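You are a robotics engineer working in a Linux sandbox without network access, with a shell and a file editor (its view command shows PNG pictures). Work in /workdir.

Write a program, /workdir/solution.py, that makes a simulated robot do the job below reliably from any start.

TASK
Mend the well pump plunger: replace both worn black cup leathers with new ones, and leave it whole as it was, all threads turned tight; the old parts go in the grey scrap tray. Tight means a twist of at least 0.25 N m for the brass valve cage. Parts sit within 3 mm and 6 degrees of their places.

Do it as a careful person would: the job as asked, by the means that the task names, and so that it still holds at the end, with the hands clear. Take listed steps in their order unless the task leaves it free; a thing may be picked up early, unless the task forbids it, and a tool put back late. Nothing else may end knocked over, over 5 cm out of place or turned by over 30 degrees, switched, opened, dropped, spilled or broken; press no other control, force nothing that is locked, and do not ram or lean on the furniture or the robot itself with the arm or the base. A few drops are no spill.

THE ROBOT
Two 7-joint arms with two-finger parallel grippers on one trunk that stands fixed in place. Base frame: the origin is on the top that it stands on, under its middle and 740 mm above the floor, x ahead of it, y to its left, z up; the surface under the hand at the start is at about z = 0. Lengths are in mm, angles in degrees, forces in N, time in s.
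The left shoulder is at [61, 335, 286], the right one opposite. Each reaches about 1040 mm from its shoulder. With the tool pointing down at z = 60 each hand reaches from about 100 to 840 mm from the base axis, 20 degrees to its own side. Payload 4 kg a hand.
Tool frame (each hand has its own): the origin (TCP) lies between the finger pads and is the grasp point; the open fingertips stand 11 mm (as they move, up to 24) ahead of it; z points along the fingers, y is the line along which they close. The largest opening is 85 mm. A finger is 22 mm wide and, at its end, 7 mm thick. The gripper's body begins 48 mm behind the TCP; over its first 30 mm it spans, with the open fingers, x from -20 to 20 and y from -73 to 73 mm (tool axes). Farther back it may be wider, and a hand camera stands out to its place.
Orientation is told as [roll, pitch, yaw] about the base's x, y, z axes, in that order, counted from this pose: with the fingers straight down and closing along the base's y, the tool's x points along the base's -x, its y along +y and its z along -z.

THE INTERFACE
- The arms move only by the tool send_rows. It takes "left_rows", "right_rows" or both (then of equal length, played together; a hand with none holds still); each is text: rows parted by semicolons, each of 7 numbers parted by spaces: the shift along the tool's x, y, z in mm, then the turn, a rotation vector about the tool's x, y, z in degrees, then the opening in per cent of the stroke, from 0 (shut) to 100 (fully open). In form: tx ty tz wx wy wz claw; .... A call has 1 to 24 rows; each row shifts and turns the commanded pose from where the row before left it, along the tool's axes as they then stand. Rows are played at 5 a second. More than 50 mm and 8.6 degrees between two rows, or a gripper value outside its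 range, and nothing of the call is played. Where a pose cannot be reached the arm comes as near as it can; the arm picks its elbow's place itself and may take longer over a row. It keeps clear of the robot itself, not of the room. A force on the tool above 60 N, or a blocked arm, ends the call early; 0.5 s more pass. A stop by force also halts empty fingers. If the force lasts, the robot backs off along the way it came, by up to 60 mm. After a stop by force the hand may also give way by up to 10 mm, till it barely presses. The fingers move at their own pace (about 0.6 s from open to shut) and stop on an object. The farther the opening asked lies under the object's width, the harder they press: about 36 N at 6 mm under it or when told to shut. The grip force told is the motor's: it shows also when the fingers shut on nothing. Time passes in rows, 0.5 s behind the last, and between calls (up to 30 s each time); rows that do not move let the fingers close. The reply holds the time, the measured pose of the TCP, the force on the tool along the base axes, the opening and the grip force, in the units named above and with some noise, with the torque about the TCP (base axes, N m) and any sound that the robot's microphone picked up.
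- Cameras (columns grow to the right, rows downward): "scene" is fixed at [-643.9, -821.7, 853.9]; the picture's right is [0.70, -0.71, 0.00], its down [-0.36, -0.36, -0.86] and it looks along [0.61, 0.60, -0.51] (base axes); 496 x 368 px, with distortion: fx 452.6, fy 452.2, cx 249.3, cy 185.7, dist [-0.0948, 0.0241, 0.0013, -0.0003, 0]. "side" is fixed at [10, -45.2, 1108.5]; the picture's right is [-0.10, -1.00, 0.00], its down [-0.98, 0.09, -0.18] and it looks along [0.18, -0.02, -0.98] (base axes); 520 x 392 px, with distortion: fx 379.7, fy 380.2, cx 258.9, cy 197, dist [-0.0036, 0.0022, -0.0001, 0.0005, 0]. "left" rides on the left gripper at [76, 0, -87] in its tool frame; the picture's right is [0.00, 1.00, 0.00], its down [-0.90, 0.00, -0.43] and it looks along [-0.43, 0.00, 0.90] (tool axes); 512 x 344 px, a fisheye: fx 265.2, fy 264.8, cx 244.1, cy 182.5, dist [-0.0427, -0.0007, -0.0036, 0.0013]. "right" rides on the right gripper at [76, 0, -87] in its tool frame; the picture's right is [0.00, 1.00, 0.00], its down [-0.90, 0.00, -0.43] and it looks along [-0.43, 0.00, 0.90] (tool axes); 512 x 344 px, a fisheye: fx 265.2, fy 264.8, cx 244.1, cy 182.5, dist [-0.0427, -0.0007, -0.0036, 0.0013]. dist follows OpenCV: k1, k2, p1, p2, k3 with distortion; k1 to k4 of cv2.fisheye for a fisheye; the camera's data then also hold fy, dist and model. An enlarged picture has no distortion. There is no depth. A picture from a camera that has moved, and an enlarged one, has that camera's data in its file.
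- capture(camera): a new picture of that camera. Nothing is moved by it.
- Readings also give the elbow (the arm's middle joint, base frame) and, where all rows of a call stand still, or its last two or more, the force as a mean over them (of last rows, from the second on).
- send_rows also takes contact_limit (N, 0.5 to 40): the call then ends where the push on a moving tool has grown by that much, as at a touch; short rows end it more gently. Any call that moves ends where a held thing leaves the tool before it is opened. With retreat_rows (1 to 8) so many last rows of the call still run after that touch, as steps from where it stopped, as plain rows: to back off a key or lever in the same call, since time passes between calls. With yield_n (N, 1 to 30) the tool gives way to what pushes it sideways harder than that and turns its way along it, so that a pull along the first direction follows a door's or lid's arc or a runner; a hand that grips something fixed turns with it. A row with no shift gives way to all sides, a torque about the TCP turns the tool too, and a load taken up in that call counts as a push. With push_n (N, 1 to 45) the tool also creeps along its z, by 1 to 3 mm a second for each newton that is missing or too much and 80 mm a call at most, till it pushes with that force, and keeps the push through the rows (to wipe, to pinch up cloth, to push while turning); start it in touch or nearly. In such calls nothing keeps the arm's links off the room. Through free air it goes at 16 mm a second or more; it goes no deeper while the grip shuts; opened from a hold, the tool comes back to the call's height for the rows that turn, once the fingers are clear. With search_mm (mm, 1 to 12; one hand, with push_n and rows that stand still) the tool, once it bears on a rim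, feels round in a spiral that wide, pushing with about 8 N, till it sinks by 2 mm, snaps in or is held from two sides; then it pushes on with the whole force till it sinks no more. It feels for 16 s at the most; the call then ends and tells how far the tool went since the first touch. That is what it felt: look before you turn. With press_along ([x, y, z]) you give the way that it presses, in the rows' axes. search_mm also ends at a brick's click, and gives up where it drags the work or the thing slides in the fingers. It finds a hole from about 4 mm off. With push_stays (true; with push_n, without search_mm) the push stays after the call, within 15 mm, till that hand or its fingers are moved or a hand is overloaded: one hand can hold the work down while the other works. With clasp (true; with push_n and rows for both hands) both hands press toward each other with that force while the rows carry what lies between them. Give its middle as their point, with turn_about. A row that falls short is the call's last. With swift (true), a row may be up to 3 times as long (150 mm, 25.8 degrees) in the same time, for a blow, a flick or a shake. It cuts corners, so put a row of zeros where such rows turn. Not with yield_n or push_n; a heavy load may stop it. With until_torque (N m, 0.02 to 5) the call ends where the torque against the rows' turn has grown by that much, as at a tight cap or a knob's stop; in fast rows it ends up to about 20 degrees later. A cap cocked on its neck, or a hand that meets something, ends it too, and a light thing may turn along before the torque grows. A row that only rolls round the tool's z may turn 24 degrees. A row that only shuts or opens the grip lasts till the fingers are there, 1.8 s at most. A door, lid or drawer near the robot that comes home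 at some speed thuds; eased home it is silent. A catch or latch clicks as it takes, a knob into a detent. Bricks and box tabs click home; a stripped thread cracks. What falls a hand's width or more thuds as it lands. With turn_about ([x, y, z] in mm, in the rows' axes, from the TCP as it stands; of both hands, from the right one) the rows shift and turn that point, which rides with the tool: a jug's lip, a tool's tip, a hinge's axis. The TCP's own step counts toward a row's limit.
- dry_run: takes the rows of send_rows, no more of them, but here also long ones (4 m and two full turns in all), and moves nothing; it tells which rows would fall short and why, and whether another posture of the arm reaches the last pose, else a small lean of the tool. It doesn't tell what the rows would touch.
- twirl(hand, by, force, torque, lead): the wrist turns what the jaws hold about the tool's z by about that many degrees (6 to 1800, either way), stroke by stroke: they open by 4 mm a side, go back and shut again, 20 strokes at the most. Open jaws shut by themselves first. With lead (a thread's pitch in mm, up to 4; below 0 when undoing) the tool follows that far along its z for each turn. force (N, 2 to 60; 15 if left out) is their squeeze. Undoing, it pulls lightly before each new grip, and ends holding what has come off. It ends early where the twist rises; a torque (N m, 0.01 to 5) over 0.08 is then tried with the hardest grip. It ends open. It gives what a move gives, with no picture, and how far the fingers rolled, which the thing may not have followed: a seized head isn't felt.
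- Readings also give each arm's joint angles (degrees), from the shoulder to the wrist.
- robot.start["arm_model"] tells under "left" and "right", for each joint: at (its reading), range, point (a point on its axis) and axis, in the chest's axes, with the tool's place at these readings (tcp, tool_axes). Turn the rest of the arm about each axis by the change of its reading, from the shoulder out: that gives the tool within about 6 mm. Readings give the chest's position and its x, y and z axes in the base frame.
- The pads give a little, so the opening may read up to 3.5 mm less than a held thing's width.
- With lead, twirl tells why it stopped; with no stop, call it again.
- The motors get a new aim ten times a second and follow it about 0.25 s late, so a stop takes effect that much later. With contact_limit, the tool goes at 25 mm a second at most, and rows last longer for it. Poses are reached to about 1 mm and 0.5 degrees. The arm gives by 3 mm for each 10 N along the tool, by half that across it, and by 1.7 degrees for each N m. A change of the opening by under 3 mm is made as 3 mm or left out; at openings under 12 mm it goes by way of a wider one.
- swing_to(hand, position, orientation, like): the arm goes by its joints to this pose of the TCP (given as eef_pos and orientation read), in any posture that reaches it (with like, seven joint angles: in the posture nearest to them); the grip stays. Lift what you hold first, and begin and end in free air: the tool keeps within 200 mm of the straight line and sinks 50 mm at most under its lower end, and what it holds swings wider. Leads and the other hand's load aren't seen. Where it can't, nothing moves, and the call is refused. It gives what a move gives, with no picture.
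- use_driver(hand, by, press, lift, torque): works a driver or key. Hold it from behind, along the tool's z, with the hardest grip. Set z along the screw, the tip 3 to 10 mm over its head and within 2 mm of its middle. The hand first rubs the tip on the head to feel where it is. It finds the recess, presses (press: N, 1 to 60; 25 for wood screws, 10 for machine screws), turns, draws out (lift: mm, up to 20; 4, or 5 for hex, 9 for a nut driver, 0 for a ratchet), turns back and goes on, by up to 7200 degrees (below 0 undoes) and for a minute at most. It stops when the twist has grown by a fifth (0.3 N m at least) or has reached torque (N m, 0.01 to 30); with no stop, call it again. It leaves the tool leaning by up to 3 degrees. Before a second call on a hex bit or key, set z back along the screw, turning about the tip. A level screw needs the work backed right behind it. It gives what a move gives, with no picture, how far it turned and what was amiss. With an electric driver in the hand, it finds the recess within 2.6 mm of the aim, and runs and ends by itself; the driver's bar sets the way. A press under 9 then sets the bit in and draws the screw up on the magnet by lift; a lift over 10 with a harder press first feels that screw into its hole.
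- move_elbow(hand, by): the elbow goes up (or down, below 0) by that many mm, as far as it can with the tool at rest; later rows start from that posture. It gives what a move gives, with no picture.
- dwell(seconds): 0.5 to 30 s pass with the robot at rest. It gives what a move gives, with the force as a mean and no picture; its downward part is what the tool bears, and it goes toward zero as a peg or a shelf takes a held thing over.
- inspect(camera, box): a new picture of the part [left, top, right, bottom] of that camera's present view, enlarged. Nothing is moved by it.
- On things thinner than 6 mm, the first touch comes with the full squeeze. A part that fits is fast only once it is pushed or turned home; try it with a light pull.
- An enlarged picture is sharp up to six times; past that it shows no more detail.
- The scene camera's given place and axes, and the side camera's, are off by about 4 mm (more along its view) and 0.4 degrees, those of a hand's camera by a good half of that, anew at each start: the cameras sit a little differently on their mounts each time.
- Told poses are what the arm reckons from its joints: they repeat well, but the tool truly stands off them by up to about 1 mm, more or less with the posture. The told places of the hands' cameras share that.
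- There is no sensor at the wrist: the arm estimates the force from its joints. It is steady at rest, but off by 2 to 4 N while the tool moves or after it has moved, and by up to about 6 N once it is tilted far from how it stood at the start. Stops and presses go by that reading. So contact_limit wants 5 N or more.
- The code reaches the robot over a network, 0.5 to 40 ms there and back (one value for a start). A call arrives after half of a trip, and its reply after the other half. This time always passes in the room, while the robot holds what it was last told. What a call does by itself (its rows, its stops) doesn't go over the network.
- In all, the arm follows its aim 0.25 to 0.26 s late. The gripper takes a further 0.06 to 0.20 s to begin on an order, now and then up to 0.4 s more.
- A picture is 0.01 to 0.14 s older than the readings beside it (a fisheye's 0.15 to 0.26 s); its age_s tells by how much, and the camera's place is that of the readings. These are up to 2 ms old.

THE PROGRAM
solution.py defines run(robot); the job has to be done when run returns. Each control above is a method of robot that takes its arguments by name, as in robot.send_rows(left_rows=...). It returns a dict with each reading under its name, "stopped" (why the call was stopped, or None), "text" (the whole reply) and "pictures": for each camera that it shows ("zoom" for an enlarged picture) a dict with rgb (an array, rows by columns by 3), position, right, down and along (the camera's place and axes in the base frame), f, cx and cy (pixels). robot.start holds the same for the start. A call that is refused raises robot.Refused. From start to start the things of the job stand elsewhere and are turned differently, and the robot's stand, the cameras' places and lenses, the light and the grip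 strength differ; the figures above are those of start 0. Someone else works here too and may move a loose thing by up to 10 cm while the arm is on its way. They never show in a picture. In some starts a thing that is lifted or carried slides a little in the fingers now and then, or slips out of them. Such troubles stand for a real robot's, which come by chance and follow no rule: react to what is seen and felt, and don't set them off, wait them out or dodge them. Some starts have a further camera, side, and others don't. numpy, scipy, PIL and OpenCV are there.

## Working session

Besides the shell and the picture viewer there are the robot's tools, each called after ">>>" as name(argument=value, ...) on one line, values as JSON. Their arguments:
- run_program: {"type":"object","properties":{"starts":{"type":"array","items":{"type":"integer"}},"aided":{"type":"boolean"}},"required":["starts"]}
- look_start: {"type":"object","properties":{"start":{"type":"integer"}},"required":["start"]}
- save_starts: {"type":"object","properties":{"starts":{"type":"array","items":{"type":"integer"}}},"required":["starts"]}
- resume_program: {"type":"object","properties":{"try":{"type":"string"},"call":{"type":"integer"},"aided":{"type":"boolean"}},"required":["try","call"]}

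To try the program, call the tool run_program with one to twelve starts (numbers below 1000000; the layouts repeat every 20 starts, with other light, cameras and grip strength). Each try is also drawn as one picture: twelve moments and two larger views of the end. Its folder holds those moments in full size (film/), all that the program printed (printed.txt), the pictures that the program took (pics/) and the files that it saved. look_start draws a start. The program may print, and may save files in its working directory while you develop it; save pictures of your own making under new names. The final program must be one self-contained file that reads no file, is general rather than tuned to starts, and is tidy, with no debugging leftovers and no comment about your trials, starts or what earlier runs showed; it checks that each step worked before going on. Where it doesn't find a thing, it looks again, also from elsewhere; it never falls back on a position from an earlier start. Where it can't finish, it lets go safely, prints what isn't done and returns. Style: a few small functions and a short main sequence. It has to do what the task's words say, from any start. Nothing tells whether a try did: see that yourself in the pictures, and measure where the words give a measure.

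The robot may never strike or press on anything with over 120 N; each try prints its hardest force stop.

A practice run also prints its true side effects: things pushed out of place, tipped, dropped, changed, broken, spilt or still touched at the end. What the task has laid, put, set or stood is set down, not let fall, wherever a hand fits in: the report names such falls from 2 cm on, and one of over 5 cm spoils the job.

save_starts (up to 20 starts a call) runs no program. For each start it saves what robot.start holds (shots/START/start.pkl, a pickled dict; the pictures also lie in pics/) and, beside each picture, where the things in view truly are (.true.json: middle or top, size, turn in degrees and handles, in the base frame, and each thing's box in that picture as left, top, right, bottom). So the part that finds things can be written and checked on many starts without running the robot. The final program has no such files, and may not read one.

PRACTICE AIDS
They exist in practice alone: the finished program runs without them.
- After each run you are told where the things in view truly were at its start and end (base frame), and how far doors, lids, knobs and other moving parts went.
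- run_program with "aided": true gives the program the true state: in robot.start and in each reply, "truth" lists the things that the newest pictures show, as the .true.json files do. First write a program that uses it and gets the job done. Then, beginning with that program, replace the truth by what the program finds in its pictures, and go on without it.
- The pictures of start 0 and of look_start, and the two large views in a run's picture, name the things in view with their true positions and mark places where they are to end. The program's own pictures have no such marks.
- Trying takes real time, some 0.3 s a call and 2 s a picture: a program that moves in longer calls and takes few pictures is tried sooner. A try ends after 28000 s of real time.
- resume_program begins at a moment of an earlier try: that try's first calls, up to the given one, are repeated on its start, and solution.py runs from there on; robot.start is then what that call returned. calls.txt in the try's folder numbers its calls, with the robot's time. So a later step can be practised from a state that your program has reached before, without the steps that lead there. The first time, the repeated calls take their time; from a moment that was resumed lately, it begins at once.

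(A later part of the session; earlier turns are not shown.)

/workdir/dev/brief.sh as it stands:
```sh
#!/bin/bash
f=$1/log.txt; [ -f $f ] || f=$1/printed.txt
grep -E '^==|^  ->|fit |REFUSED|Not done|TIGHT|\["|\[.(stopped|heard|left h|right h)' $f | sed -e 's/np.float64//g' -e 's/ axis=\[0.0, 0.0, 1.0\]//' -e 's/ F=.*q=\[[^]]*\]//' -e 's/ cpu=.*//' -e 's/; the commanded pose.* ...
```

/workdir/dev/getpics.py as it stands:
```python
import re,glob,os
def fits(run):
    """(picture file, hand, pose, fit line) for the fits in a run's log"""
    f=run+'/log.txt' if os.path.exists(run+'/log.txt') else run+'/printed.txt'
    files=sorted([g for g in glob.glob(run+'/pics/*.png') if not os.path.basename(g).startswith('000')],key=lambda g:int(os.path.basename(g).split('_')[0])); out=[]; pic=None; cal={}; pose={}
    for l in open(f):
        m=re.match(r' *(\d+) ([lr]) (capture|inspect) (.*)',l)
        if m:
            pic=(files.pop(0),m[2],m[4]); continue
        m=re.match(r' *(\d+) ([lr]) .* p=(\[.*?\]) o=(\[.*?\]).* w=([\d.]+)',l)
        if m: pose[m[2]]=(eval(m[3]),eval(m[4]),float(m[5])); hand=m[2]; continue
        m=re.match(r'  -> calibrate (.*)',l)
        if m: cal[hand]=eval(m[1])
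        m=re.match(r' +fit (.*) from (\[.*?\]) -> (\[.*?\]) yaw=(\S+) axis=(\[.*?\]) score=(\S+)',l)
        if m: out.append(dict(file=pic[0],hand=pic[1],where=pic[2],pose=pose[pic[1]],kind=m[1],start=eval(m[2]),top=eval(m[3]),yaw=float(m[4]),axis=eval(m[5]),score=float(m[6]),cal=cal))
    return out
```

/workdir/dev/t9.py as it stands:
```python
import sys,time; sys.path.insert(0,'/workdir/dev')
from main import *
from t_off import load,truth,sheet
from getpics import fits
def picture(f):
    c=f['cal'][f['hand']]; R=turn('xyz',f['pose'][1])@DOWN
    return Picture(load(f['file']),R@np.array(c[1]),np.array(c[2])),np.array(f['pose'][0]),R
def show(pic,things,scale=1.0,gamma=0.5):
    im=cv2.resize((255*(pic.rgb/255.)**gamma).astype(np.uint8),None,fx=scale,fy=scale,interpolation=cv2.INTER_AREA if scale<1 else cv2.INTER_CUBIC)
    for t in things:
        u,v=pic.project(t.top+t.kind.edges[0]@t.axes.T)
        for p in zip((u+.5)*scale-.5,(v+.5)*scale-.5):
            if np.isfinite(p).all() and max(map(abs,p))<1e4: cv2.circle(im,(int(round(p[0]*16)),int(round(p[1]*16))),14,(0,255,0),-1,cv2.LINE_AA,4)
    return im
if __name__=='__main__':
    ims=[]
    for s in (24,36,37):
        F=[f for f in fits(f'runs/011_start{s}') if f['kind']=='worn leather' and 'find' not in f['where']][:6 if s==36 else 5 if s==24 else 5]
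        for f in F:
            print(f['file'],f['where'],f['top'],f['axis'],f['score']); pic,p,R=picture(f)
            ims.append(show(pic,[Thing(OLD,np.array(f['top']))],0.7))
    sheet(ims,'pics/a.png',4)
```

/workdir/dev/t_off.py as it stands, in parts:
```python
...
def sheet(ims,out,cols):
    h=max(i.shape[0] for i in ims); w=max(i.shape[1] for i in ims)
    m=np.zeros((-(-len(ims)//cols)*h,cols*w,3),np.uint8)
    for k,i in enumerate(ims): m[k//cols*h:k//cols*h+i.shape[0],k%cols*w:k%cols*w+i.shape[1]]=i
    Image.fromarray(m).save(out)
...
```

View /workdir/runs/011_start36/film.png

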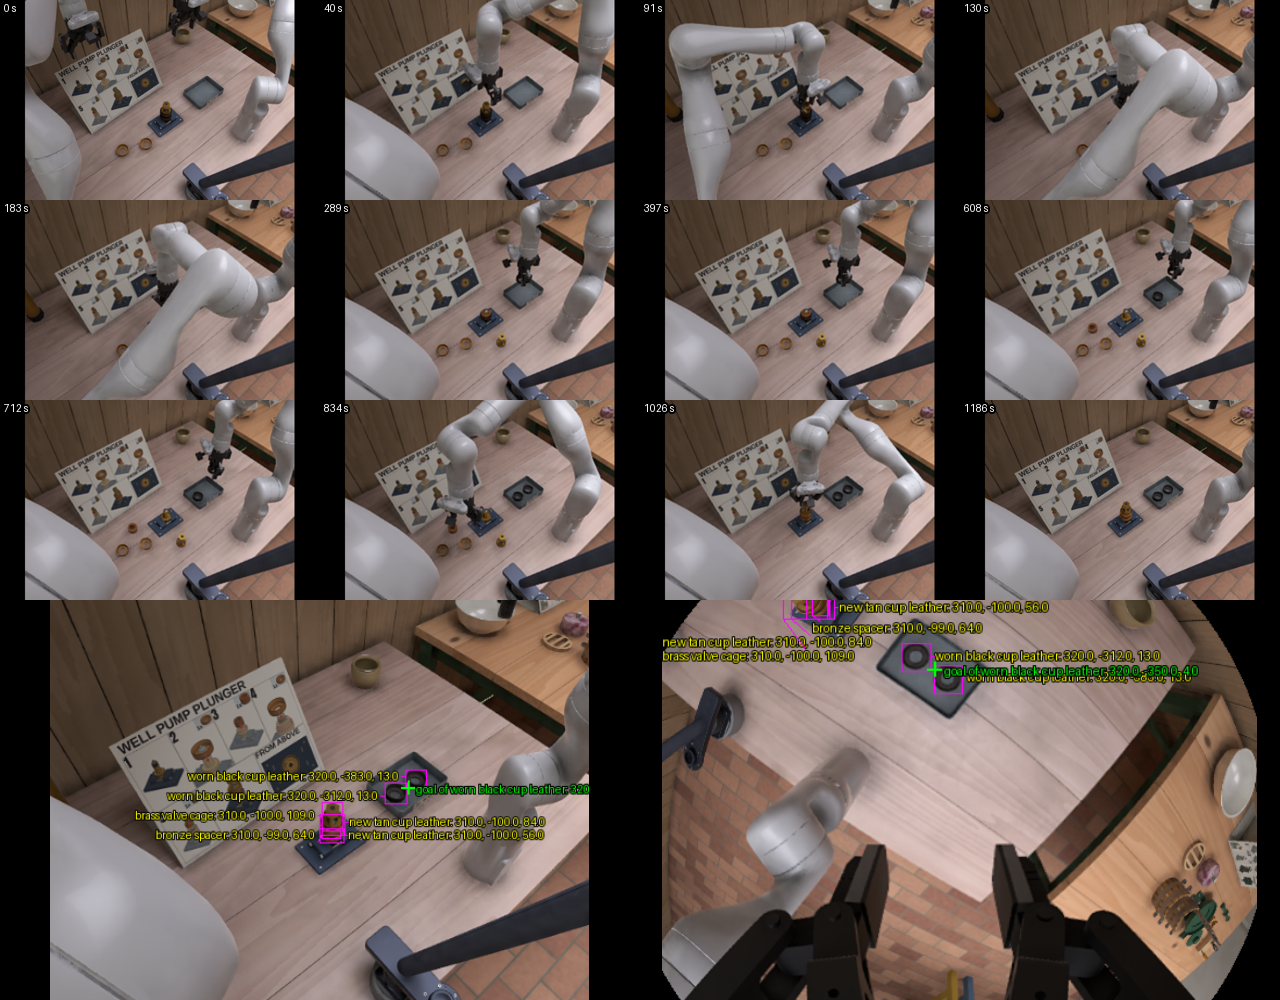

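```bash
cd /workdir && bash dev/brief.sh runs/011_start36 150 | head -150; ls runs/011_start36/pics | wc -l; cat dev/t_off.py
```

```text
== find vise
       fit vise from [305.0, -95.0, 8.0] -> [306.9, -96.9, 8.0] yaw=-0.0 score=0.95 tint=[-0.19, -0.19, -0.78]
       fit vise from [300.0, -385.0, 8.0] -> [301.9, -385.6, 8.0] yaw=-0.5 score=0.46 tint=[-0.18, -0.09, -0.45]
       fit vise from [300.0, -345.0, 8.0] -> [301.9, -346.2, 8.0] yaw=-0.0 score=0.49 tint=[-0.18, -0.09, -0.27]
       fit vise from [340.0, -385.0, 8.0] -> [337.5, -385.6, 8.0] yaw=-0.0 score=0.45 tint=[-0.18, -0.09, -0.39]
       fit vise from [306.9, -96.9, 8.0] -> [307.3, -97.6, 8.0] yaw=0.2 score=0.78 tint=[-0.18, -0.17, -0.85]
  -> find found
== find scrap tray
       fit scrap tray from [315.0, -350.0, 33.0] -> [317.5, -349.4, 33.0] yaw=-0.0 score=0.93 tint=[-0.18, -0.09, -0.29]
       fit scrap tray from [525.0, -160.0, 33.0] -> [519.4, -159.4, 33.0] yaw=-0.0 score=0.55 tint=[-0.06, 0.01, -0.81]
       fit scrap tray from [320.0, -110.0, 33.0] -> [320.6, -110.6, 33.0] yaw=0.4 score=0.37 tint=[-0.19, -0.18, -0.57]
       fit scrap tray from [315.0, -310.0, 33.0] -> [316.9, -320.6, 33.0] yaw=0.8 score=0.62 tint=[-0.18, -0.09, -0.38]
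       fit scrap tray from [317.5, -349.4, 33.0] -> [319.8, -352.6, 33.0] yaw=0.4 score=0.71 tint=[-0.18, -0.09, -0.41]
  -> find found
       fit valve cage from [307.3, -97.6, 138.0] -> [314.7, -98.3, 146.4] yaw=2.0 score=0.53 tint=[0.09, 0.66, -0.05]
       fit valve cage from [307.3, -97.6, 138.0] -> [305.6, -101.4, 145.0] yaw=0.0 score=0.53 tint=[0.25, 0.94, -1.19]
       fit valve cage from [307.3, -97.6, 138.0] -> [308.3, -95.7, 145.3] yaw=0.3 score=0.60 tint=[0.08, 0.61, 0.23]
  -> calibrate ([309.8, -99.87], [-4.24, 2.03, 7.56], [0.12, 0.03, 5.02])
== find new leather
       fit new leather from [277.5, 32.5, 17.0] -> [276.9, 31.9, 17.0] yaw=-0.0 score=0.81 tint=[0.18, 0.33, -0.48]
       fit new leather from [312.5, 122.5, 17.0] -> [312.5, 122.5, 17.0] yaw=-0.0 score=0.75 tint=[0.2, 0.39, -0.61]
       fit new leather from [265.0, 567.5, 17.0] -> [265.0, 568.1, 17.0] yaw=-0.0 score=0.33 tint=[0.14, 0.23, -0.97]
       fit new leather from [527.5, 570.0, 17.0] -> [528.1, 569.4, 17.0] yaw=-0.0 score=0.28 tint=[0.18, 0.25, -1.16]
       fit new leather from [276.9, 31.9, 17.0] -> [275.8, 32.7, 17.0] yaw=-0.0 score=0.96 tint=[0.18, 0.3, -0.4]
  -> find found
== find new leather
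       fit new leather from [312.5, 122.5, 17.0] -> [312.5, 122.5, 17.0] yaw=-0.0 score=0.73 tint=[0.2, 0.38, -0.55]
       fit new leather from [280.0, 567.5, 17.0] -> [279.4, 566.9, 17.0] yaw=-0.0 score=0.31 tint=[0.15, 0.21, -0.92]
       fit new leather from [532.5, 570.0, 17.0] -> [531.9, 569.4, 17.0] yaw=-0.0 score=0.27 tint=[0.17, 0.25, -1.09]
       fit new leather from [452.5, 572.5, 17.0] -> [451.9, 571.9, 17.0] yaw=-0.0 score=0.27 tint=[0.16, 0.23, -1.03]
       fit new leather from [312.5, 122.5, 17.0] -> [312.2, 124.8, 17.0] yaw=-0.0 score=1.01 tint=[0.2, 0.38, -0.63]
  -> find found
       fit valve cage from [309.8, -99.9, 138.0] -> [311.2, -99.5, 138.4] yaw=-1.6 score=0.54 tint=[0.08, 0.65, 0.07]
       fit valve cage from [309.8, -99.9, 138.0] -> [308.1, -99.9, 137.8] yaw=-0.1 score=0.54 tint=[0.21, 0.88, -0.93]
       fit valve cage from [309.8, -99.9, 138.0] -> [310.1, -101.1, 137.7] yaw=0.0 score=0.53 tint=[0.13, 0.75, -0.58]
  -> calibrate ([309.62, -99.71], [-1.46, 0.56, -0.04], [0.13, 0.01, 4.75])
== move valve cage
  -> grasp ('left', 60, 0)
       fit valve cage from [309.6, -99.7, 138.0] -> [309.3, -99.8, 139.2] yaw=-2.1 score=0.66 tint=[0.15, 0.78, -0.68]
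       fit valve cage from [309.6, -99.7, 139.2] -> [309.6, -99.6, 138.2] yaw=-1.6 score=0.65 tint=[0.13, 0.69, -0.44]
       fit valve cage from [309.6, -99.7, 138.2] -> [309.6, -99.5, 138.9] yaw=-1.1 score=0.65 tint=[0.14, 0.71, -0.46]
       fit valve cage from [309.6, -99.7, 138.9] -> [309.5, -99.6, 139.9] yaw=0.5 score=0.63 tint=[0.14, 0.72, -0.54]
       fit valve cage from [309.6, -99.7, 139.9] -> [309.3, -99.6, 140.5] yaw=0.5 score=0.65 tint=[0.13, 0.7, -0.47]
       fit valve cage from [309.6, -99.7, 140.5] -> [309.3, -99.6, 141.7] yaw=0.8 score=0.64 tint=[0.14, 0.72, -0.59]
       fit valve cage from [309.6, -99.7, 141.7] -> [309.5, -99.6, 142.5] yaw=1.9 score=0.63 tint=[0.14, 0.72, -0.58]
       fit valve cage from [309.6, -99.7, 142.5] -> [309.6, -99.7, 143.7] yaw=2.4 score=0.65 tint=[0.14, 0.71, -0.52]
       fit valve cage from [309.6, -99.7, 143.7] -> [308.6, -99.7, 143.2] yaw=2.4 score=0.63 tint=[0.13, 0.69, -0.45]
       fit valve cage from [309.6, -99.7, 143.2] -> [309.6, -99.9, 145.5] yaw=2.4 score=0.63 tint=[0.14, 0.7, -0.42]
       fit valve cage from [309.6, -99.7, 145.5] -> [308.9, -99.6, 145.8] yaw=2.7 score=0.63 tint=[0.13, 0.69, -0.42]
       fit valve cage from [309.6, -99.7, 145.8] -> [309.8, -99.8, 146.2] yaw=2.7 score=0.64 tint=[0.13, 0.7, -0.4]
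  -> take True
       fit valve cage from [189.3, -84.6, 173.9] -> [190.2, -83.0, 171.4] yaw=60.5 axis=[0.01, 0.01, 1.0] score=0.63 tint=[0.11, 0.79, -0.66]
  -> look_in_hand ((-0.8), [-1.87, -0.0, 8.53])
  -> set_down True
       fit valve cage from [189.6, -84.8, 58.0] -> [189.4, -85.0, 58.0] yaw=59.5 score=0.70 tint=[0.14, 0.75, -0.62]
  -> put True
  -> move done
== move worn leather
  -> grasp ('right', 270, 0)
       fit worn leather from [309.8, -99.9, 93.0] -> [309.7, -101.2, 89.9] yaw=-0.0 score=0.52 tint=[-0.01, -0.02, -1.88]
  -> take True
       fit scrap tray from [319.8, -352.6, 33.0] -> [320.2, -348.3, 33.0] yaw=-0.1 score=0.43 tint=[-0.17, -0.09, -0.58]
== find scrap tray
       fit scrap tray from [320.0, -350.0, 33.0] -> [321.2, -348.1, 33.0] yaw=-0.0 score=0.65 tint=[-0.18, -0.09, -0.28]
       fit scrap tray from [360.0, -325.0, 33.0] -> [359.4, -325.0, 33.0] yaw=90.4 score=0.31 tint=[-0.17, -0.09, -0.25]
       fit scrap tray from [360.0, -370.0, 33.0] -> [358.8, -372.5, 33.0] yaw=88.7 score=0.31 tint=[-0.18, -0.09, -0.23]
       fit scrap tray from [320.0, -265.0, 33.0] -> [320.6, -266.2, 33.0] yaw=0.8 score=0.32 tint=[-0.09, -0.05, -0.16]
       fit scrap tray from [321.2, -348.1, 33.0] -> [321.3, -349.3, 33.0] yaw=0.2 score=0.69 tint=[-0.17, -0.09, -0.26]
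  -> find found
       fit scrap tray from [321.3, -349.3, 33.0] -> [317.5, -348.0, 33.0] yaw=0.4 score=0.43 tint=[-0.17, -0.08, -0.49]
== find scrap tray
       fit scrap tray from [320.0, -350.0, 33.0] -> [321.2, -348.8, 33.0] yaw=-0.0 score=0.68 tint=[-0.17, -0.09, -0.31]
       fit scrap tray from [360.0, -325.0, 33.0] -> [360.0, -325.6, 33.0] yaw=90.0 score=0.31 tint=[-0.17, -0.09, -0.26]
       fit scrap tray from [360.0, -370.0, 33.0] -> [358.8, -372.5, 33.0] yaw=89.2 score=0.30 tint=[-0.18, -0.09, -0.26]
       fit scrap tray from [355.0, -125.0, 33.0] -> [357.5, -122.5, 33.0] yaw=89.6 score=0.35 tint=[-0.04, 0.0, -0.42]
       fit scrap tray from [321.2, -348.8, 33.0] -> [319.1, -349.7, 33.0] yaw=0.1 score=0.73 tint=[-0.18, -0.09, -0.36]
  -> find found
       fit scrap tray from [319.1, -349.7, 33.0] -> [319.8, -348.1, 33.0] yaw=0.3 score=0.45 tint=[-0.17, -0.08, -0.44]
== find scrap tray
       fit scrap tray from [320.0, -350.0, 33.0] -> [321.2, -348.8, 33.0] yaw=-0.0 score=0.64 tint=[-0.18, -0.09, -0.27]
       fit scrap tray from [360.0, -325.0, 33.0] -> [359.4, -325.0, 33.0] yaw=90.4 score=0.30 tint=[-0.17, -0.09, -0.23]
       fit scrap tray from [360.0, -370.0, 33.0] -> [358.8, -372.5, 33.0] yaw=89.2 score=0.31 tint=[-0.18, -0.09, -0.22]
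       fit scrap tray from [320.0, -265.0, 33.0] -> [319.4, -265.6, 33.0] yaw=0.8 score=0.30 tint=[-0.1, -0.05, -0.16]
       fit scrap tray from [321.2, -348.8, 33.0] -> [321.3, -349.5, 33.0] yaw=0.1 score=0.72 tint=[-0.18, -0.09, -0.3]
  -> find found
       fit scrap tray from [321.3, -349.5, 33.0] -> [317.6, -348.0, 33.0] yaw=0.4 score=0.45 tint=[-0.17, -0.08, -0.45]
== find scrap tray
       fit scrap tray from [320.0, -350.0, 33.0] -> [321.2, -348.8, 33.0] yaw=0.4 score=0.66 tint=[-0.18, -0.09, -0.32]
       fit scrap tray from [360.0, -325.0, 33.0] -> [360.0, -325.6, 33.0] yaw=90.0 score=0.31 tint=[-0.18, -0.09, -0.26]
       fit scrap tray from [360.0, -370.0, 33.0] -> [359.4, -372.5, 33.0] yaw=89.6 score=0.30 tint=[-0.18, -0.09, -0.26]
       fit scrap tray from [320.0, -265.0, 33.0] -> [320.6, -265.6, 33.0] yaw=0.8 score=0.32 tint=[-0.1, -0.05, -0.2]
       fit scrap tray from [321.2, -348.8, 33.0] -> [319.3, -349.6, 33.0] yaw=0.1 score=0.72 tint=[-0.18, -0.09, -0.37]
  -> find found
       fit scrap tray from [319.3, -349.6, 33.0] -> [319.9, -348.0, 33.0] yaw=0.1 score=0.46 tint=[-0.17, -0.08, -0.43]
== find scrap tray
       fit scrap tray from [320.0, -350.0, 33.0] -> [321.2, -348.1, 33.0] yaw=0.4 score=0.66 tint=[-0.18, -0.09, -0.35]
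       fit scrap tray from [360.0, -325.0, 33.0] -> [360.0, -325.0, 33.0] yaw=90.4 score=0.30 tint=[-0.18, -0.09, -0.3]
       fit scrap tray from [360.0, -370.0, 33.0] -> [358.8, -371.9, 33.0] yaw=89.6 score=0.31 tint=[-0.18, -0.09, -0.3]
       fit scrap tray from [320.0, -265.0, 33.0] -> [320.0, -265.6, 33.0] yaw=0.8 score=0.33 tint=[-0.09, -0.05, -0.23]
       fit scrap tray from [321.2, -348.1, 33.0] -> [319.2, -349.4, 33.0] yaw=0.2 score=0.73 tint=[-0.18, -0.09, -0.31]
  -> find found
       fit scrap tray from [319.2, -349.4, 33.0] -> [320.0, -348.2, 33.0] yaw=0.2 score=0.44 tint=[-0.17, -0.09, -0.45]
== find scrap tray
       fit scrap tray from [320.0, -350.0, 33.0] -> [321.2, -348.8, 33.0] yaw=-0.0 score=0.65 tint=[-0.18, -0.09, -0.26]
       fit scrap tray from [360.0, -325.0, 33.0] -> [360.0, -325.6, 33.0] yaw=90.0 score=0.31 tint=[-0.18, -0.09, -0.21]
       fit scrap tray from [360.0, -370.0, 33.0] -> [358.8, -372.5, 33.0] yaw=89.2 score=0.31 tint=[-0.18, -0.09, -0.21]
       fit scrap tray from [320.0, -270.0, 33.0] -> [320.6, -266.2, 33.0] yaw=0.8 score=0.33 tint=[-0.09, -0.05, -0.15]
       fit scrap tray from [321.2, -348.8, 33.0] -> [319.5, -349.6, 33.0] yaw=0.1 score=0.75 tint=[-0.18, -0.09, -0.4]
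  -> find found
       fit scrap tray from [319.5, -349.6, 33.0] -> [319.8, -347.9, 33.0] yaw=-0.2 score=0.46 tint=[-0.17, -0.08, -0.48]
== find scrap tray
       fit scrap tray from [320.0, -350.0, 33.0] -> [321.2, -348.8, 33.0] yaw=-0.0 score=0.65 tint=[-0.18, -0.09, -0.26]
       fit scrap tray from [360.0, -325.0, 33.0] -> [359.4, -325.0, 33.0] yaw=90.4 score=0.30 tint=[-0.18, -0.09, -0.22]
       fit scrap tray from [360.0, -370.0, 33.0] -> [358.1, -371.9, 33.0] yaw=90.0 score=0.30 tint=[-0.18, -0.08, -0.21]
       fit scrap tray from [355.0, -125.0, 33.0] -> [356.9, -121.9, 33.0] yaw=90.0 score=0.34 tint=[-0.03, 0.0, -0.35]
       fit scrap tray from [321.2, -348.8, 33.0] -> [319.1, -349.6, 33.0] yaw=0.3 score=0.72 tint=[-0.18, -0.09, -0.39]
  -> find found
       fit scrap tray from [319.1, -349.6, 33.0] -> [317.9, -348.1, 33.0] yaw=0.5 score=0.47 tint=[-0.17, -0.08, -0.5]
== find scrap tray
       fit scrap tray from [320.0, -350.0, 33.0] -> [320.6, -348.8, 33.0] yaw=-0.0 score=0.65 tint=[-0.18, -0.09, -0.4]
       fit scrap tray from [360.0, -325.0, 33.0] -> [358.8, -325.0, 33.0] yaw=90.4 score=0.31 tint=[-0.18, -0.09, -0.37]
       fit scrap tray from [360.0, -370.0, 33.0] -> [358.1, -372.5, 33.0] yaw=88.7 score=0.31 tint=[-0.18, -0.09, -0.36]
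       fit scrap tray from [320.0, -265.0, 33.0] -> [320.0, -266.2, 33.0] yaw=0.8 score=0.33 tint=[-0.09, -0.05, -0.3]
       fit scrap tray from [320.6, -348.8, 33.0] -> [319.0, -349.5, 33.0] yaw=0.1 score=0.74 tint=[-0.18, -0.09, -0.31]
  -> find found
       fit scrap tray from [319.0, -349.5, 33.0] -> [317.7, -348.2, 33.0] yaw=0.3 score=0.48 tint=[-0.17, -0.09, -0.6]
== find scrap tray
       fit scrap tray from [320.0, -350.0, 33.0] -> [321.2, -348.8, 33.0] yaw=-0.0 score=0.67 tint=[-0.18, -0.09, -0.3]
       fit scrap tray from [360.0, -325.0, 33.0] -> [358.1, -324.4, 33.0] yaw=91.7 score=0.30 tint=[-0.17, -0.09, -0.27]
       fit scrap tray from [360.0, -370.0, 33.0] -> [359.4, -372.5, 33.0] yaw=89.6 score=0.31 tint=[-0.18, -0.09, -0.24]
       fit scrap tray from [320.0, -265.0, 33.0] -> [320.0, -266.2, 33.0] yaw=0.8 score=0.34 tint=[-0.09, -0.05, -0.18]
       fit scrap tray from [321.2, -348.8, 33.0] -> [321.2, -349.5, 33.0] yaw=0.1 score=0.67 tint=[-0.18, -0.09, -0.34]
  -> find found
       fit scrap tray from [321.2, -349.5, 33.0] -> [320.0, -347.9, 33.0] yaw=0.1 score=0.44 tint=[-0.17, -0.08, -0.47]
== find scrap tray
       fit scrap tray from [320.0, -350.0, 33.0] -> [321.2, -348.1, 33.0] yaw=0.4 score=0.65 tint=[-0.18, -0.09, -0.36]
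       fit scrap tray from [360.0, -325.0, 33.0] -> [360.0, -325.6, 33.0] yaw=90.0 score=0.30 tint=[-0.17, -0.09, -0.3]
       fit scrap tray from [360.0, -370.0, 33.0] -> [358.8, -371.9, 33.0] yaw=89.6 score=0.31 tint=[-0.18, -0.09, -0.3]
       fit scrap tray from [320.0, -265.0, 33.0] -> [320.6, -266.2, 33.0] yaw=0.8 score=0.32 tint=[-0.1, -0.05, -0.24]
       fit scrap tray from [321.2, -348.1, 33.0] -> [319.4, -349.4, 33.0] yaw=0.1 score=0.74 tint=[-0.18, -0.09, -0.39]
  -> find found
       fit scrap tray from [319.4, -349.4, 33.0] -> [317.3, -347.9, 33.0] yaw=0.4 score=0.47 tint=[-0.17, -0.08, -0.54]
== find scrap tray
       fit scrap tray from [320.0, -350.0, 33.0] -> [321.2, -348.8, 33.0] yaw=-0.0 score=0.65 tint=[-0.18, -0.09, -0.34]
       fit scrap tray from [360.0, -325.0, 33.0] -> [358.1, -324.4, 33.0] yaw=91.7 score=0.31 tint=[-0.18, -0.09, -0.31]
       fit scrap tray from [360.0, -370.0, 33.0] -> [358.1, -372.5, 33.0] yaw=88.7 score=0.31 tint=[-0.18, -0.08, -0.28]
       fit scrap tray from [320.0, -265.0, 33.0] -> [320.0, -265.6, 33.0] yaw=0.8 score=0.33 tint=[-0.1, -0.05, -0.23]
       fit scrap tray from [321.2, -348.8, 33.0] -> [319.2, -349.6, 33.0] yaw=0.1 score=0.74 tint=[-0.18, -0.09, -0.29]
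  -> find found
       fit scrap tray from [319.2, -349.6, 33.0] -> [320.0, -348.0, 33.0] yaw=-0.0 score=0.45 tint=[-0.17, -0.08, -0.51]
466
import sys,json,glob,time,re
sys.path.insert(0,'/workdir/dev')
from see import *
from PIL import Image
def load(f):
    f=f.replace('.png','').replace('.json','')
    d=json.load(open(f+'.json'))
    d={k:(np.array(v) if isinstance(v,list) else v) for k,v in d.items()}
    d['rgb']=np.array(Image.open(f+'.png').convert('RGB')); return d
def show(pic,items,scale=1.0,gamma=0.7):
    im=cv2.resize((255*(pic['rgb']/255.)**gamma).astype(np.uint8),None,fx=scale,fy=scale,interpolation=cv2.INTER_CUBIC)
    for shape,at,R in items:
        u,v=project(pic,at+shape[0]@R.T)
        for p in zip((u+.5)*scale-.5,(v+.5)*scale-.5):
            if np.isfinite(p).all() and max(map(abs,p))<1e4: cv2.circle(im,(int(round(p[0]*16)),int(round(p[1]*16))),20,(0,255,0),-1,cv2.LINE_AA,4)
    return im
def sheet(ims,out,cols):
    h=max(i.shape[0] for i in ims); w=max(i.shape[1] for i in ims)
    m=np.zeros((-(-len(ims)//cols)*h,cols*w,3),np.uint8)
    for k,i in enumerate(ims): m[k//cols*h:k//cols*h+i.shape[0],k%cols*w:k%cols*w+i.shape[1]]=i
    Image.fromarray(m).save(out)
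def truth(s):
    things={}
    for f in glob.glob(f'/workdir/shots/{s%20}/pics/*.true.json'):
        for t in json.load(open(f))['things']: things[(t['name'],tuple(t.get('centre',t.get('top'))))]=t
    by={}
    for (n,c),t in things.items(): by.setdefault(n,[]).append(t)
    return by
def tool(pic):
    A=np.array([pic['right'],pic['down'],pic['along']])
    return A
def run_pics(d):
    """pictures of a run with hand name and pose, from the log"""
    lines=[l for l in open(d+'/printed.txt') if re.match(r'[lr] (zoom|view) ',l)]
    files=[f for f in sorted(glob.glob(d+'/pics/*.png')) if not f.split('/')[-1].startswith('000') and re.search('(zoom|left|right).png',f)]
    out=[]
    files=files[len(files)-len(lines):]
    for l,f in zip(lines,files):
        pic=load(f); pic['file']=f; pic['hand']=l[0]
        pic['p']=np.array(eval(re.search(r'p=(\[.*?\])',l)[1])); pic['R']=turn('xyz',eval(re.search(r' o=(\[.*?\])',l)[1]))@DOWN
        pic['w']=float(re.search(r' w=([\d.]+)',l)[1]); pic['g']=float(re.search(r' g=([\d.]+)',l)[1])
        out.append(pic)
    return out
def sight(pic,at):
    z=np.asarray(at,float)-pic['position']; z/=np.linalg.norm(z)
    x=np.cross(pic['down'],z); x/=np.linalg.norm(x)
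    return np.c_[x,np.cross(z,x),z]
def calib(pics,c):
    A=[];b=[]
    ms=[locate(p,SHAPES['cage'],[*c,80],(8,8,6,30),1.5,0.05)[0]+58*UP for p in pics]
    z=np.mean([m[2] for m in ms])
    for p,m in zip(pics,ms):
        d=m-p['position']; m=m+d*(z-m[2])/d[2]
        A.append(np.c_[EYE[:,:2],-p['R']]); b.append(m-138*UP)
    x,res,*_=np.linalg.lstsq(np.vstack(A),np.concatenate(b),rcond=None)
    return x[:2],x[2:],np.vstack(A)@x-np.concatenate(b)
```

```bash
cd /workdir && cat > dev/t10.py <<'EOF'
import sys; sys.path.insert(0,'/workdir/dev')
from t9 import *
ims=[]
for s in (24,35,36,37):
    F=[f for f in fits(f'runs/011_start{s}') if f['kind']=='worn leather' and 'zoom' in f['file']]
    print(s,len(F))
    for f in F[:40]:
        print(' ',f['file'],f['hand'],f['where'],f['pose'][0],f['start'],f['top'],f['axis'],f['score'])
EOF
python3 dev/t10.py | cut -c1-220 | head -90
```

```text
24 21
  runs/011_start24/pics/180_zoom.png l zoom<look<take [209.8, 0.9, 178.4] [209.9, -0.0, 93.0] [211.1, 1.0, 90.8] [0.0, 0.0, 1.0] 0.56
  runs/011_start24/pics/470_zoom.png l zoom<look_in_hand<set_down [220.9, -214.4, 139.1] [220.7, -214.3, 133.3] [225.4, -209.7, 139.2] [-0.19, -0.34, 0.92] 0.22
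  runs/011_start24/pics/478_zoom.png l zoom<look<put [220.0, -214.1, 106.0] [220.8, -214.2, 21.0] [222.6, -213.8, 21.0] [0.0, 0.0, 1.0] 0.36
  runs/011_start24/pics/505_zoom.png l zoom<look<take [210.9, 0.1, 150.2] [209.9, -0.0, 65.0] [210.9, 0.6, 65.7] [0.0, 0.0, 1.0] 0.28
  runs/011_start24/pics/511_zoom.png l zoom<look<find [210.0, -0.8, 299.4] [211.9, 8.1, 17.0] [215.7, 7.8, 17.0] [0.0, 0.0, 1.0] 0.32
  runs/011_start24/pics/515_zoom.png l zoom<look<take [211.3, 5.2, 104.1] [215.7, 7.8, 17.0] [218.6, 5.3, 17.0] [0.0, 0.0, 1.0] 0.09
  runs/011_start24/pics/522_zoom.png l zoom<look<find [214.8, 7.5, 300.0] [216.2, 6.9, 17.0] [215.3, 6.9, 17.0] [0.0, 0.0, 1.0] 0.32
  runs/011_start24/pics/526_zoom.png l zoom<look<take [212.3, 5.4, 104.3] [215.3, 6.9, 17.0] [219.3, 4.6, 17.0] [0.0, 0.0, 1.0] 0.09
  runs/011_start24/pics/532_zoom.png l zoom<look<find [214.6, 6.7, 299.6] [215.0, 5.0, 17.0] [215.6, 13.8, 17.0] [0.0, 0.0, 1.0] 0.23
  runs/011_start24/pics/534_zoom.png l zoom<look<find [214.6, 6.7, 299.6] [584.4, 425.0, 17.0] [584.3, 422.8, 17.0] [0.0, 0.0, 1.0] 0.1
  runs/011_start24/pics/536_zoom.png l zoom<look<find [214.6, 6.7, 299.6] [31.2, 384.4, 17.0] [25.4, 385.8, 17.0] [0.0, 0.0, 1.0] 0.19
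  runs/011_start24/pics/538_zoom.png l zoom<look<find [214.6, 6.7, 299.6] [228.1, 538.1, 17.0] [224.4, 548.9, 17.0] [0.0, 0.0, 1.0] 0.11
  runs/011_start24/pics/543_zoom.png l zoom<look<find [270.3, 90.5, 399.6] [205.0, -5.6, 17.0] [202.7, -3.6, 17.0] [0.0, 0.0, 1.0] 0.28
  runs/011_start24/pics/545_zoom.png l zoom<look<find [270.3, 90.5, 399.6] [386.9, 567.5, 17.0] [386.2, 569.0, 17.0] [0.0, 0.0, 1.0] 0.1
  runs/011_start24/pics/547_zoom.png l zoom<look<find [270.3, 90.5, 399.6] [142.5, 567.5, 17.0] [139.3, 571.5, 17.0] [0.0, 0.0, 1.0] 0.1
  runs/011_start24/pics/549_zoom.png l zoom<look<find [270.3, 90.5, 399.6] [-40.0, 389.4, 17.0] [-46.1, 394.6, 17.0] [0.0, 0.0, 1.0] 0.18
  runs/011_start24/pics/558_zoom.png r zoom<look<find [270.0, -90.7, 399.8] [199.4, 3.8, 17.0] [200.8, 4.6, 17.0] [0.0, 0.0, 1.0] 0.29
  runs/011_start24/pics/560_zoom.png r zoom<look<find [270.0, -90.7, 399.8] [-69.4, 12.5, 17.0] [-70.2, 12.4, 17.0] [0.0, 0.0, 1.0] 0.08
  runs/011_start24/pics/562_zoom.png r zoom<look<find [270.0, -90.7, 399.8] [-45.6, -432.5, 17.0] [-43.6, -431.4, 17.0] [0.0, 0.0, 1.0] 0.12
  runs/011_start24/pics/564_zoom.png r zoom<look<find [270.0, -90.7, 399.8] [177.5, -318.8, 17.0] [180.4, -312.0, 17.0] [0.0, 0.0, 1.0] 0.09
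  runs/011_start24/pics/572_zoom.png l zoom<look<find [269.2, 279.7, 400.5] [-154.4, -51.2, 17.0] [-157.6, -52.7, 17.0] [0.0, 0.0, 1.0] 0.35
35 0
36 6
  runs/011_start36/pics/205_zoom.png r zoom<look<take [309.9, -100.0, 179.1] [309.8, -99.9, 93.0] [309.7, -101.2, 89.9] [0.0, 0.0, 1.0] 0.52
  runs/011_start36/pics/490_zoom.png r zoom<look_in_hand<set_down [318.9, -312.6, 138.1] [318.9, -312.6, 132.4] [318.7, -315.5, 136.1] [-0.11, -0.19, 0.98] 0.21
  runs/011_start36/pics/498_zoom.png r zoom<look<put [318.2, -314.1, 105.6] [318.6, -313.6, 21.0] [319.6, -311.5, 21.0] [0.0, 0.0, 1.0] 0.36
  runs/011_start36/pics/526_zoom.png r zoom<look<take [309.2, -99.8, 150.5] [309.8, -99.9, 65.0] [308.8, -99.9, 61.9] [0.0, 0.0, 1.0] 0.43
  runs/011_start36/pics/814_zoom.png r zoom<look_in_hand<set_down [320.0, -385.5, 138.9] [319.8, -385.6, 133.3] [319.0, -387.1, 137.8] [-0.09, -0.16, 0.98] 0.2
  runs/011_start36/pics/822_zoom.png r zoom<look<put [319.0, -385.2, 105.0] [319.7, -385.5, 21.0] [320.0, -383.4, 21.0] [0.0, 0.0, 1.0] 0.41
37 30
  runs/011_start37/pics/199_zoom.png l zoom<look<take [309.4, 49.9, 178.8] [309.5, 50.0, 93.0] [309.6, 51.5, 90.4] [0.0, 0.0, 1.0] 0.41
  runs/011_start37/pics/2056_zoom.png l zoom<look_in_hand<set_down [354.8, 184.5, 138.3] [354.9, 184.2, 132.3] [355.8, 187.4, 142.3] [0.29, -0.49, 0.83] 0.15
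  runs/011_start37/pics/2064_zoom.png l zoom<look<put [353.8, 184.8, 100.9] [354.6, 184.9, 17.0] [349.1, 197.5, 17.0] [0.0, 0.0, 1.0] 0.34
  runs/011_start37/pics/2069_zoom.png l zoom<look<take [348.7, 197.4, 103.4] [349.1, 197.5, 17.0] [348.5, 197.1, 17.0] [0.0, 0.0, 1.0] 0.35
  runs/011_start37/pics/2092_zoom.png l zoom<look_in_hand<set_down [353.8, 185.8, 138.5] [354.0, 185.3, 132.4] [353.3, 185.7, 130.2] [-0.0, 0.01, 1.0] 0.43
  runs/011_start37/pics/2100_zoom.png l zoom<look<put [355.6, 184.5, 103.8] [354.6, 185.1, 17.0] [358.0, 186.8, 17.0] [0.0, 0.0, 1.0] 0.35
  runs/011_start37/pics/2105_zoom.png l zoom<look<take [357.2, 187.0, 102.7] [358.0, 186.8, 17.0] [358.6, 187.1, 17.0] [0.0, 0.0, 1.0] 0.33
  runs/011_start37/pics/2129_zoom.png l zoom<look_in_hand<set_down [352.9, 185.2, 138.1] [353.5, 184.7, 132.0] [352.2, 185.7, 130.2] [0.0, -0.0, 1.0] 0.47
  runs/011_start37/pics/2137_zoom.png l zoom<look<put [355.8, 184.0, 103.1] [354.4, 185.2, 17.0] [356.4, 184.4, 17.0] [0.0, 0.0, 1.0] 0.36
  runs/011_start37/pics/2142_zoom.png l zoom<look<take [355.6, 184.0, 102.5] [356.4, 184.4, 17.0] [356.2, 184.3, 17.0] [0.0, 0.0, 1.0] 0.34
  runs/011_start37/pics/2165_zoom.png l zoom<look_in_hand<set_down [354.5, 185.0, 139.1] [354.4, 184.9, 133.0] [353.9, 185.1, 130.6] [-0.01, 0.02, 1.0] 0.45
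  runs/011_start37/pics/2173_zoom.png l zoom<look<put [356.1, 184.8, 105.0] [354.7, 185.6, 17.0] [358.7, 188.6, 17.0] [0.0, 0.0, 1.0] 0.34
  runs/011_start37/pics/2178_zoom.png l zoom<look<take [357.7, 188.4, 103.1] [358.7, 188.6, 17.0] [358.6, 188.6, 17.0] [0.0, 0.0, 1.0] 0.34
  runs/011_start37/pics/2201_zoom.png l zoom<look_in_hand<set_down [354.2, 185.2, 138.1] [354.2, 185.1, 131.9] [354.0, 184.4, 130.4] [-0.01, 0.03, 1.0] 0.46
  runs/011_start37/pics/2209_zoom.png l zoom<look<put [354.3, 186.1, 103.6] [354.4, 184.5, 17.0] [350.9, 182.4, 17.0] [0.0, 0.0, 1.0] 0.36
  runs/011_start37/pics/2214_zoom.png l zoom<look<take [350.5, 181.7, 102.3] [350.9, 182.4, 17.0] [351.4, 182.7, 17.0] [0.0, 0.0, 1.0] 0.37
  runs/011_start37/pics/2238_zoom.png l zoom<look_in_hand<set_down [354.4, 184.7, 138.1] [354.4, 184.4, 132.1] [353.4, 185.2, 129.1] [0.0, 0.0, 1.0] 0.44
  runs/011_start37/pics/2246_zoom.png l zoom<look<put [355.2, 184.8, 104.5] [354.7, 185.1, 17.0] [357.9, 186.3, 17.0] [0.0, 0.0, 1.0] 0.32
  runs/011_start37/pics/2251_zoom.png l zoom<look<take [357.2, 185.7, 102.8] [357.9, 186.3, 17.0] [357.3, 185.9, 17.0] [0.0, 0.0, 1.0] 0.33
  runs/011_start37/pics/2274_zoom.png l zoom<look_in_hand<set_down [354.9, 185.1, 138.3] [355.1, 184.6, 132.5] [353.9, 185.1, 129.3] [-0.0, 0.01, 1.0] 0.45
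  runs/011_start37/pics/2282_zoom.png l zoom<look<put [356.1, 184.6, 105.1] [355.0, 185.1, 17.0] [355.7, 184.5, 17.0] [0.0, 0.0, 1.0] 0.36
  runs/011_start37/pics/2287_zoom.png l zoom<look<take [355.2, 183.2, 103.6] [355.7, 184.5, 17.0] [355.6, 184.5, 17.0] [0.0, 0.0, 1.0] 0.34
  runs/011_start37/pics/2310_zoom.png l zoom<look_in_hand<set_down [355.1, 185.0, 139.4] [355.4, 184.6, 133.4] [355.0, 184.5, 131.0] [-0.0, 0.0, 1.0] 0.44
  runs/011_start37/pics/2318_zoom.png l zoom<look<put [355.2, 185.1, 103.6] [354.2, 184.8, 17.0] [351.2, 182.0, 17.0] [0.0, 0.0, 1.0] 0.35
  runs/011_start37/pics/2323_zoom.png l zoom<look<take [350.4, 181.1, 102.9] [351.2, 182.0, 17.0] [351.5, 182.1, 17.0] [0.0, 0.0, 1.0] 0.35
  runs/011_start37/pics/2347_zoom.png l zoom<look_in_hand<set_down [354.3, 185.5, 139.7] [354.4, 185.4, 133.7] [353.9, 185.7, 131.8] [0.0, -0.0, 1.0] 0.42
  runs/011_start37/pics/2355_zoom.png l zoom<look<put [355.4, 184.5, 102.5] [355.2, 184.6, 17.0] [353.4, 183.1, 17.0] [0.0, 0.0, 1.0] 0.37
  runs/011_start37/pics/2360_zoom.png l zoom<look<take [352.6, 183.1, 102.8] [353.4, 183.1, 17.0] [353.1, 183.1, 17.0] [0.0, 0.0, 1.0] 0.35
  runs/011_start37/pics/2383_zoom.png l zoom<look_in_hand<set_down [355.3, 184.8, 137.9] [355.3, 184.8, 131.9] [354.9, 184.8, 130.2] [0.0, 0.0, 1.0] 0.45
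  runs/011_start37/pics/2391_zoom.png l zoom<look<put [355.4, 184.9, 103.3] [355.5, 185.3, 17.0] [356.2, 185.1, 17.0] [0.0, 0.0, 1.0] 0.35
```

```bash
cd /workdir && cat > dev/t10.py <<'EOF'
import sys; sys.path.insert(0,'/workdir/dev')
from t9 import *
want={24:[180,470,478,505,511],36:[205,490,498,526,822],37:[199,2056,2064,2069,2092,2105]}
ims=[]
for s,ns in want.items():
    F=[f for f in fits(f'runs/011_start{s}') if f['kind']=='worn leather' and int(f['file'].split('/')[-1].split('_')[0]) in ns]
    for f in F:
        pic,p,R=picture(f); print(f['file'],pic.rgb.shape,pic.data['f'])
        ims.append(cv2.resize(show(pic,[],1,0.45),(400,400),interpolation=cv2.INTER_AREA))
sheet(ims,'pics/a.png',4)
EOF
python3 dev/t10.py
```

```text
runs/011_start24/pics/180_zoom.png (512, 512, 3) 1136.4
runs/011_start24/pics/470_zoom.png (512, 512, 3) 546.9
runs/011_start24/pics/478_zoom.png (512, 512, 3) 1127.3
runs/011_start24/pics/505_zoom.png (512, 512, 3) 1126.1
runs/011_start24/pics/511_zoom.png (512, 512, 3) 1910.0
runs/011_start36/pics/205_zoom.png (512, 512, 3) 1137.7
runs/011_start36/pics/490_zoom.png (512, 512, 3) 545.1
runs/011_start36/pics/498_zoom.png (512, 512, 3) 1122.3
runs/011_start36/pics/526_zoom.png (512, 512, 3) 1126.1
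runs/011_start36/pics/822_zoom.png (512, 512, 3) 1117.2
runs/011_start37/pics/199_zoom.png (512, 512, 3) 1136.4
runs/011_start37/pics/2056_zoom.png (512, 512, 3) 548.4
runs/011_start37/pics/2064_zoom.png (512, 512, 3) 1121.0
runs/011_start37/pics/2069_zoom.png (512, 512, 3) 1136.4
runs/011_start37/pics/2092_zoom.png (512, 512, 3) 545.4
runs/011_start37/pics/2105_zoom.png (512, 512, 3) 1129.9
```

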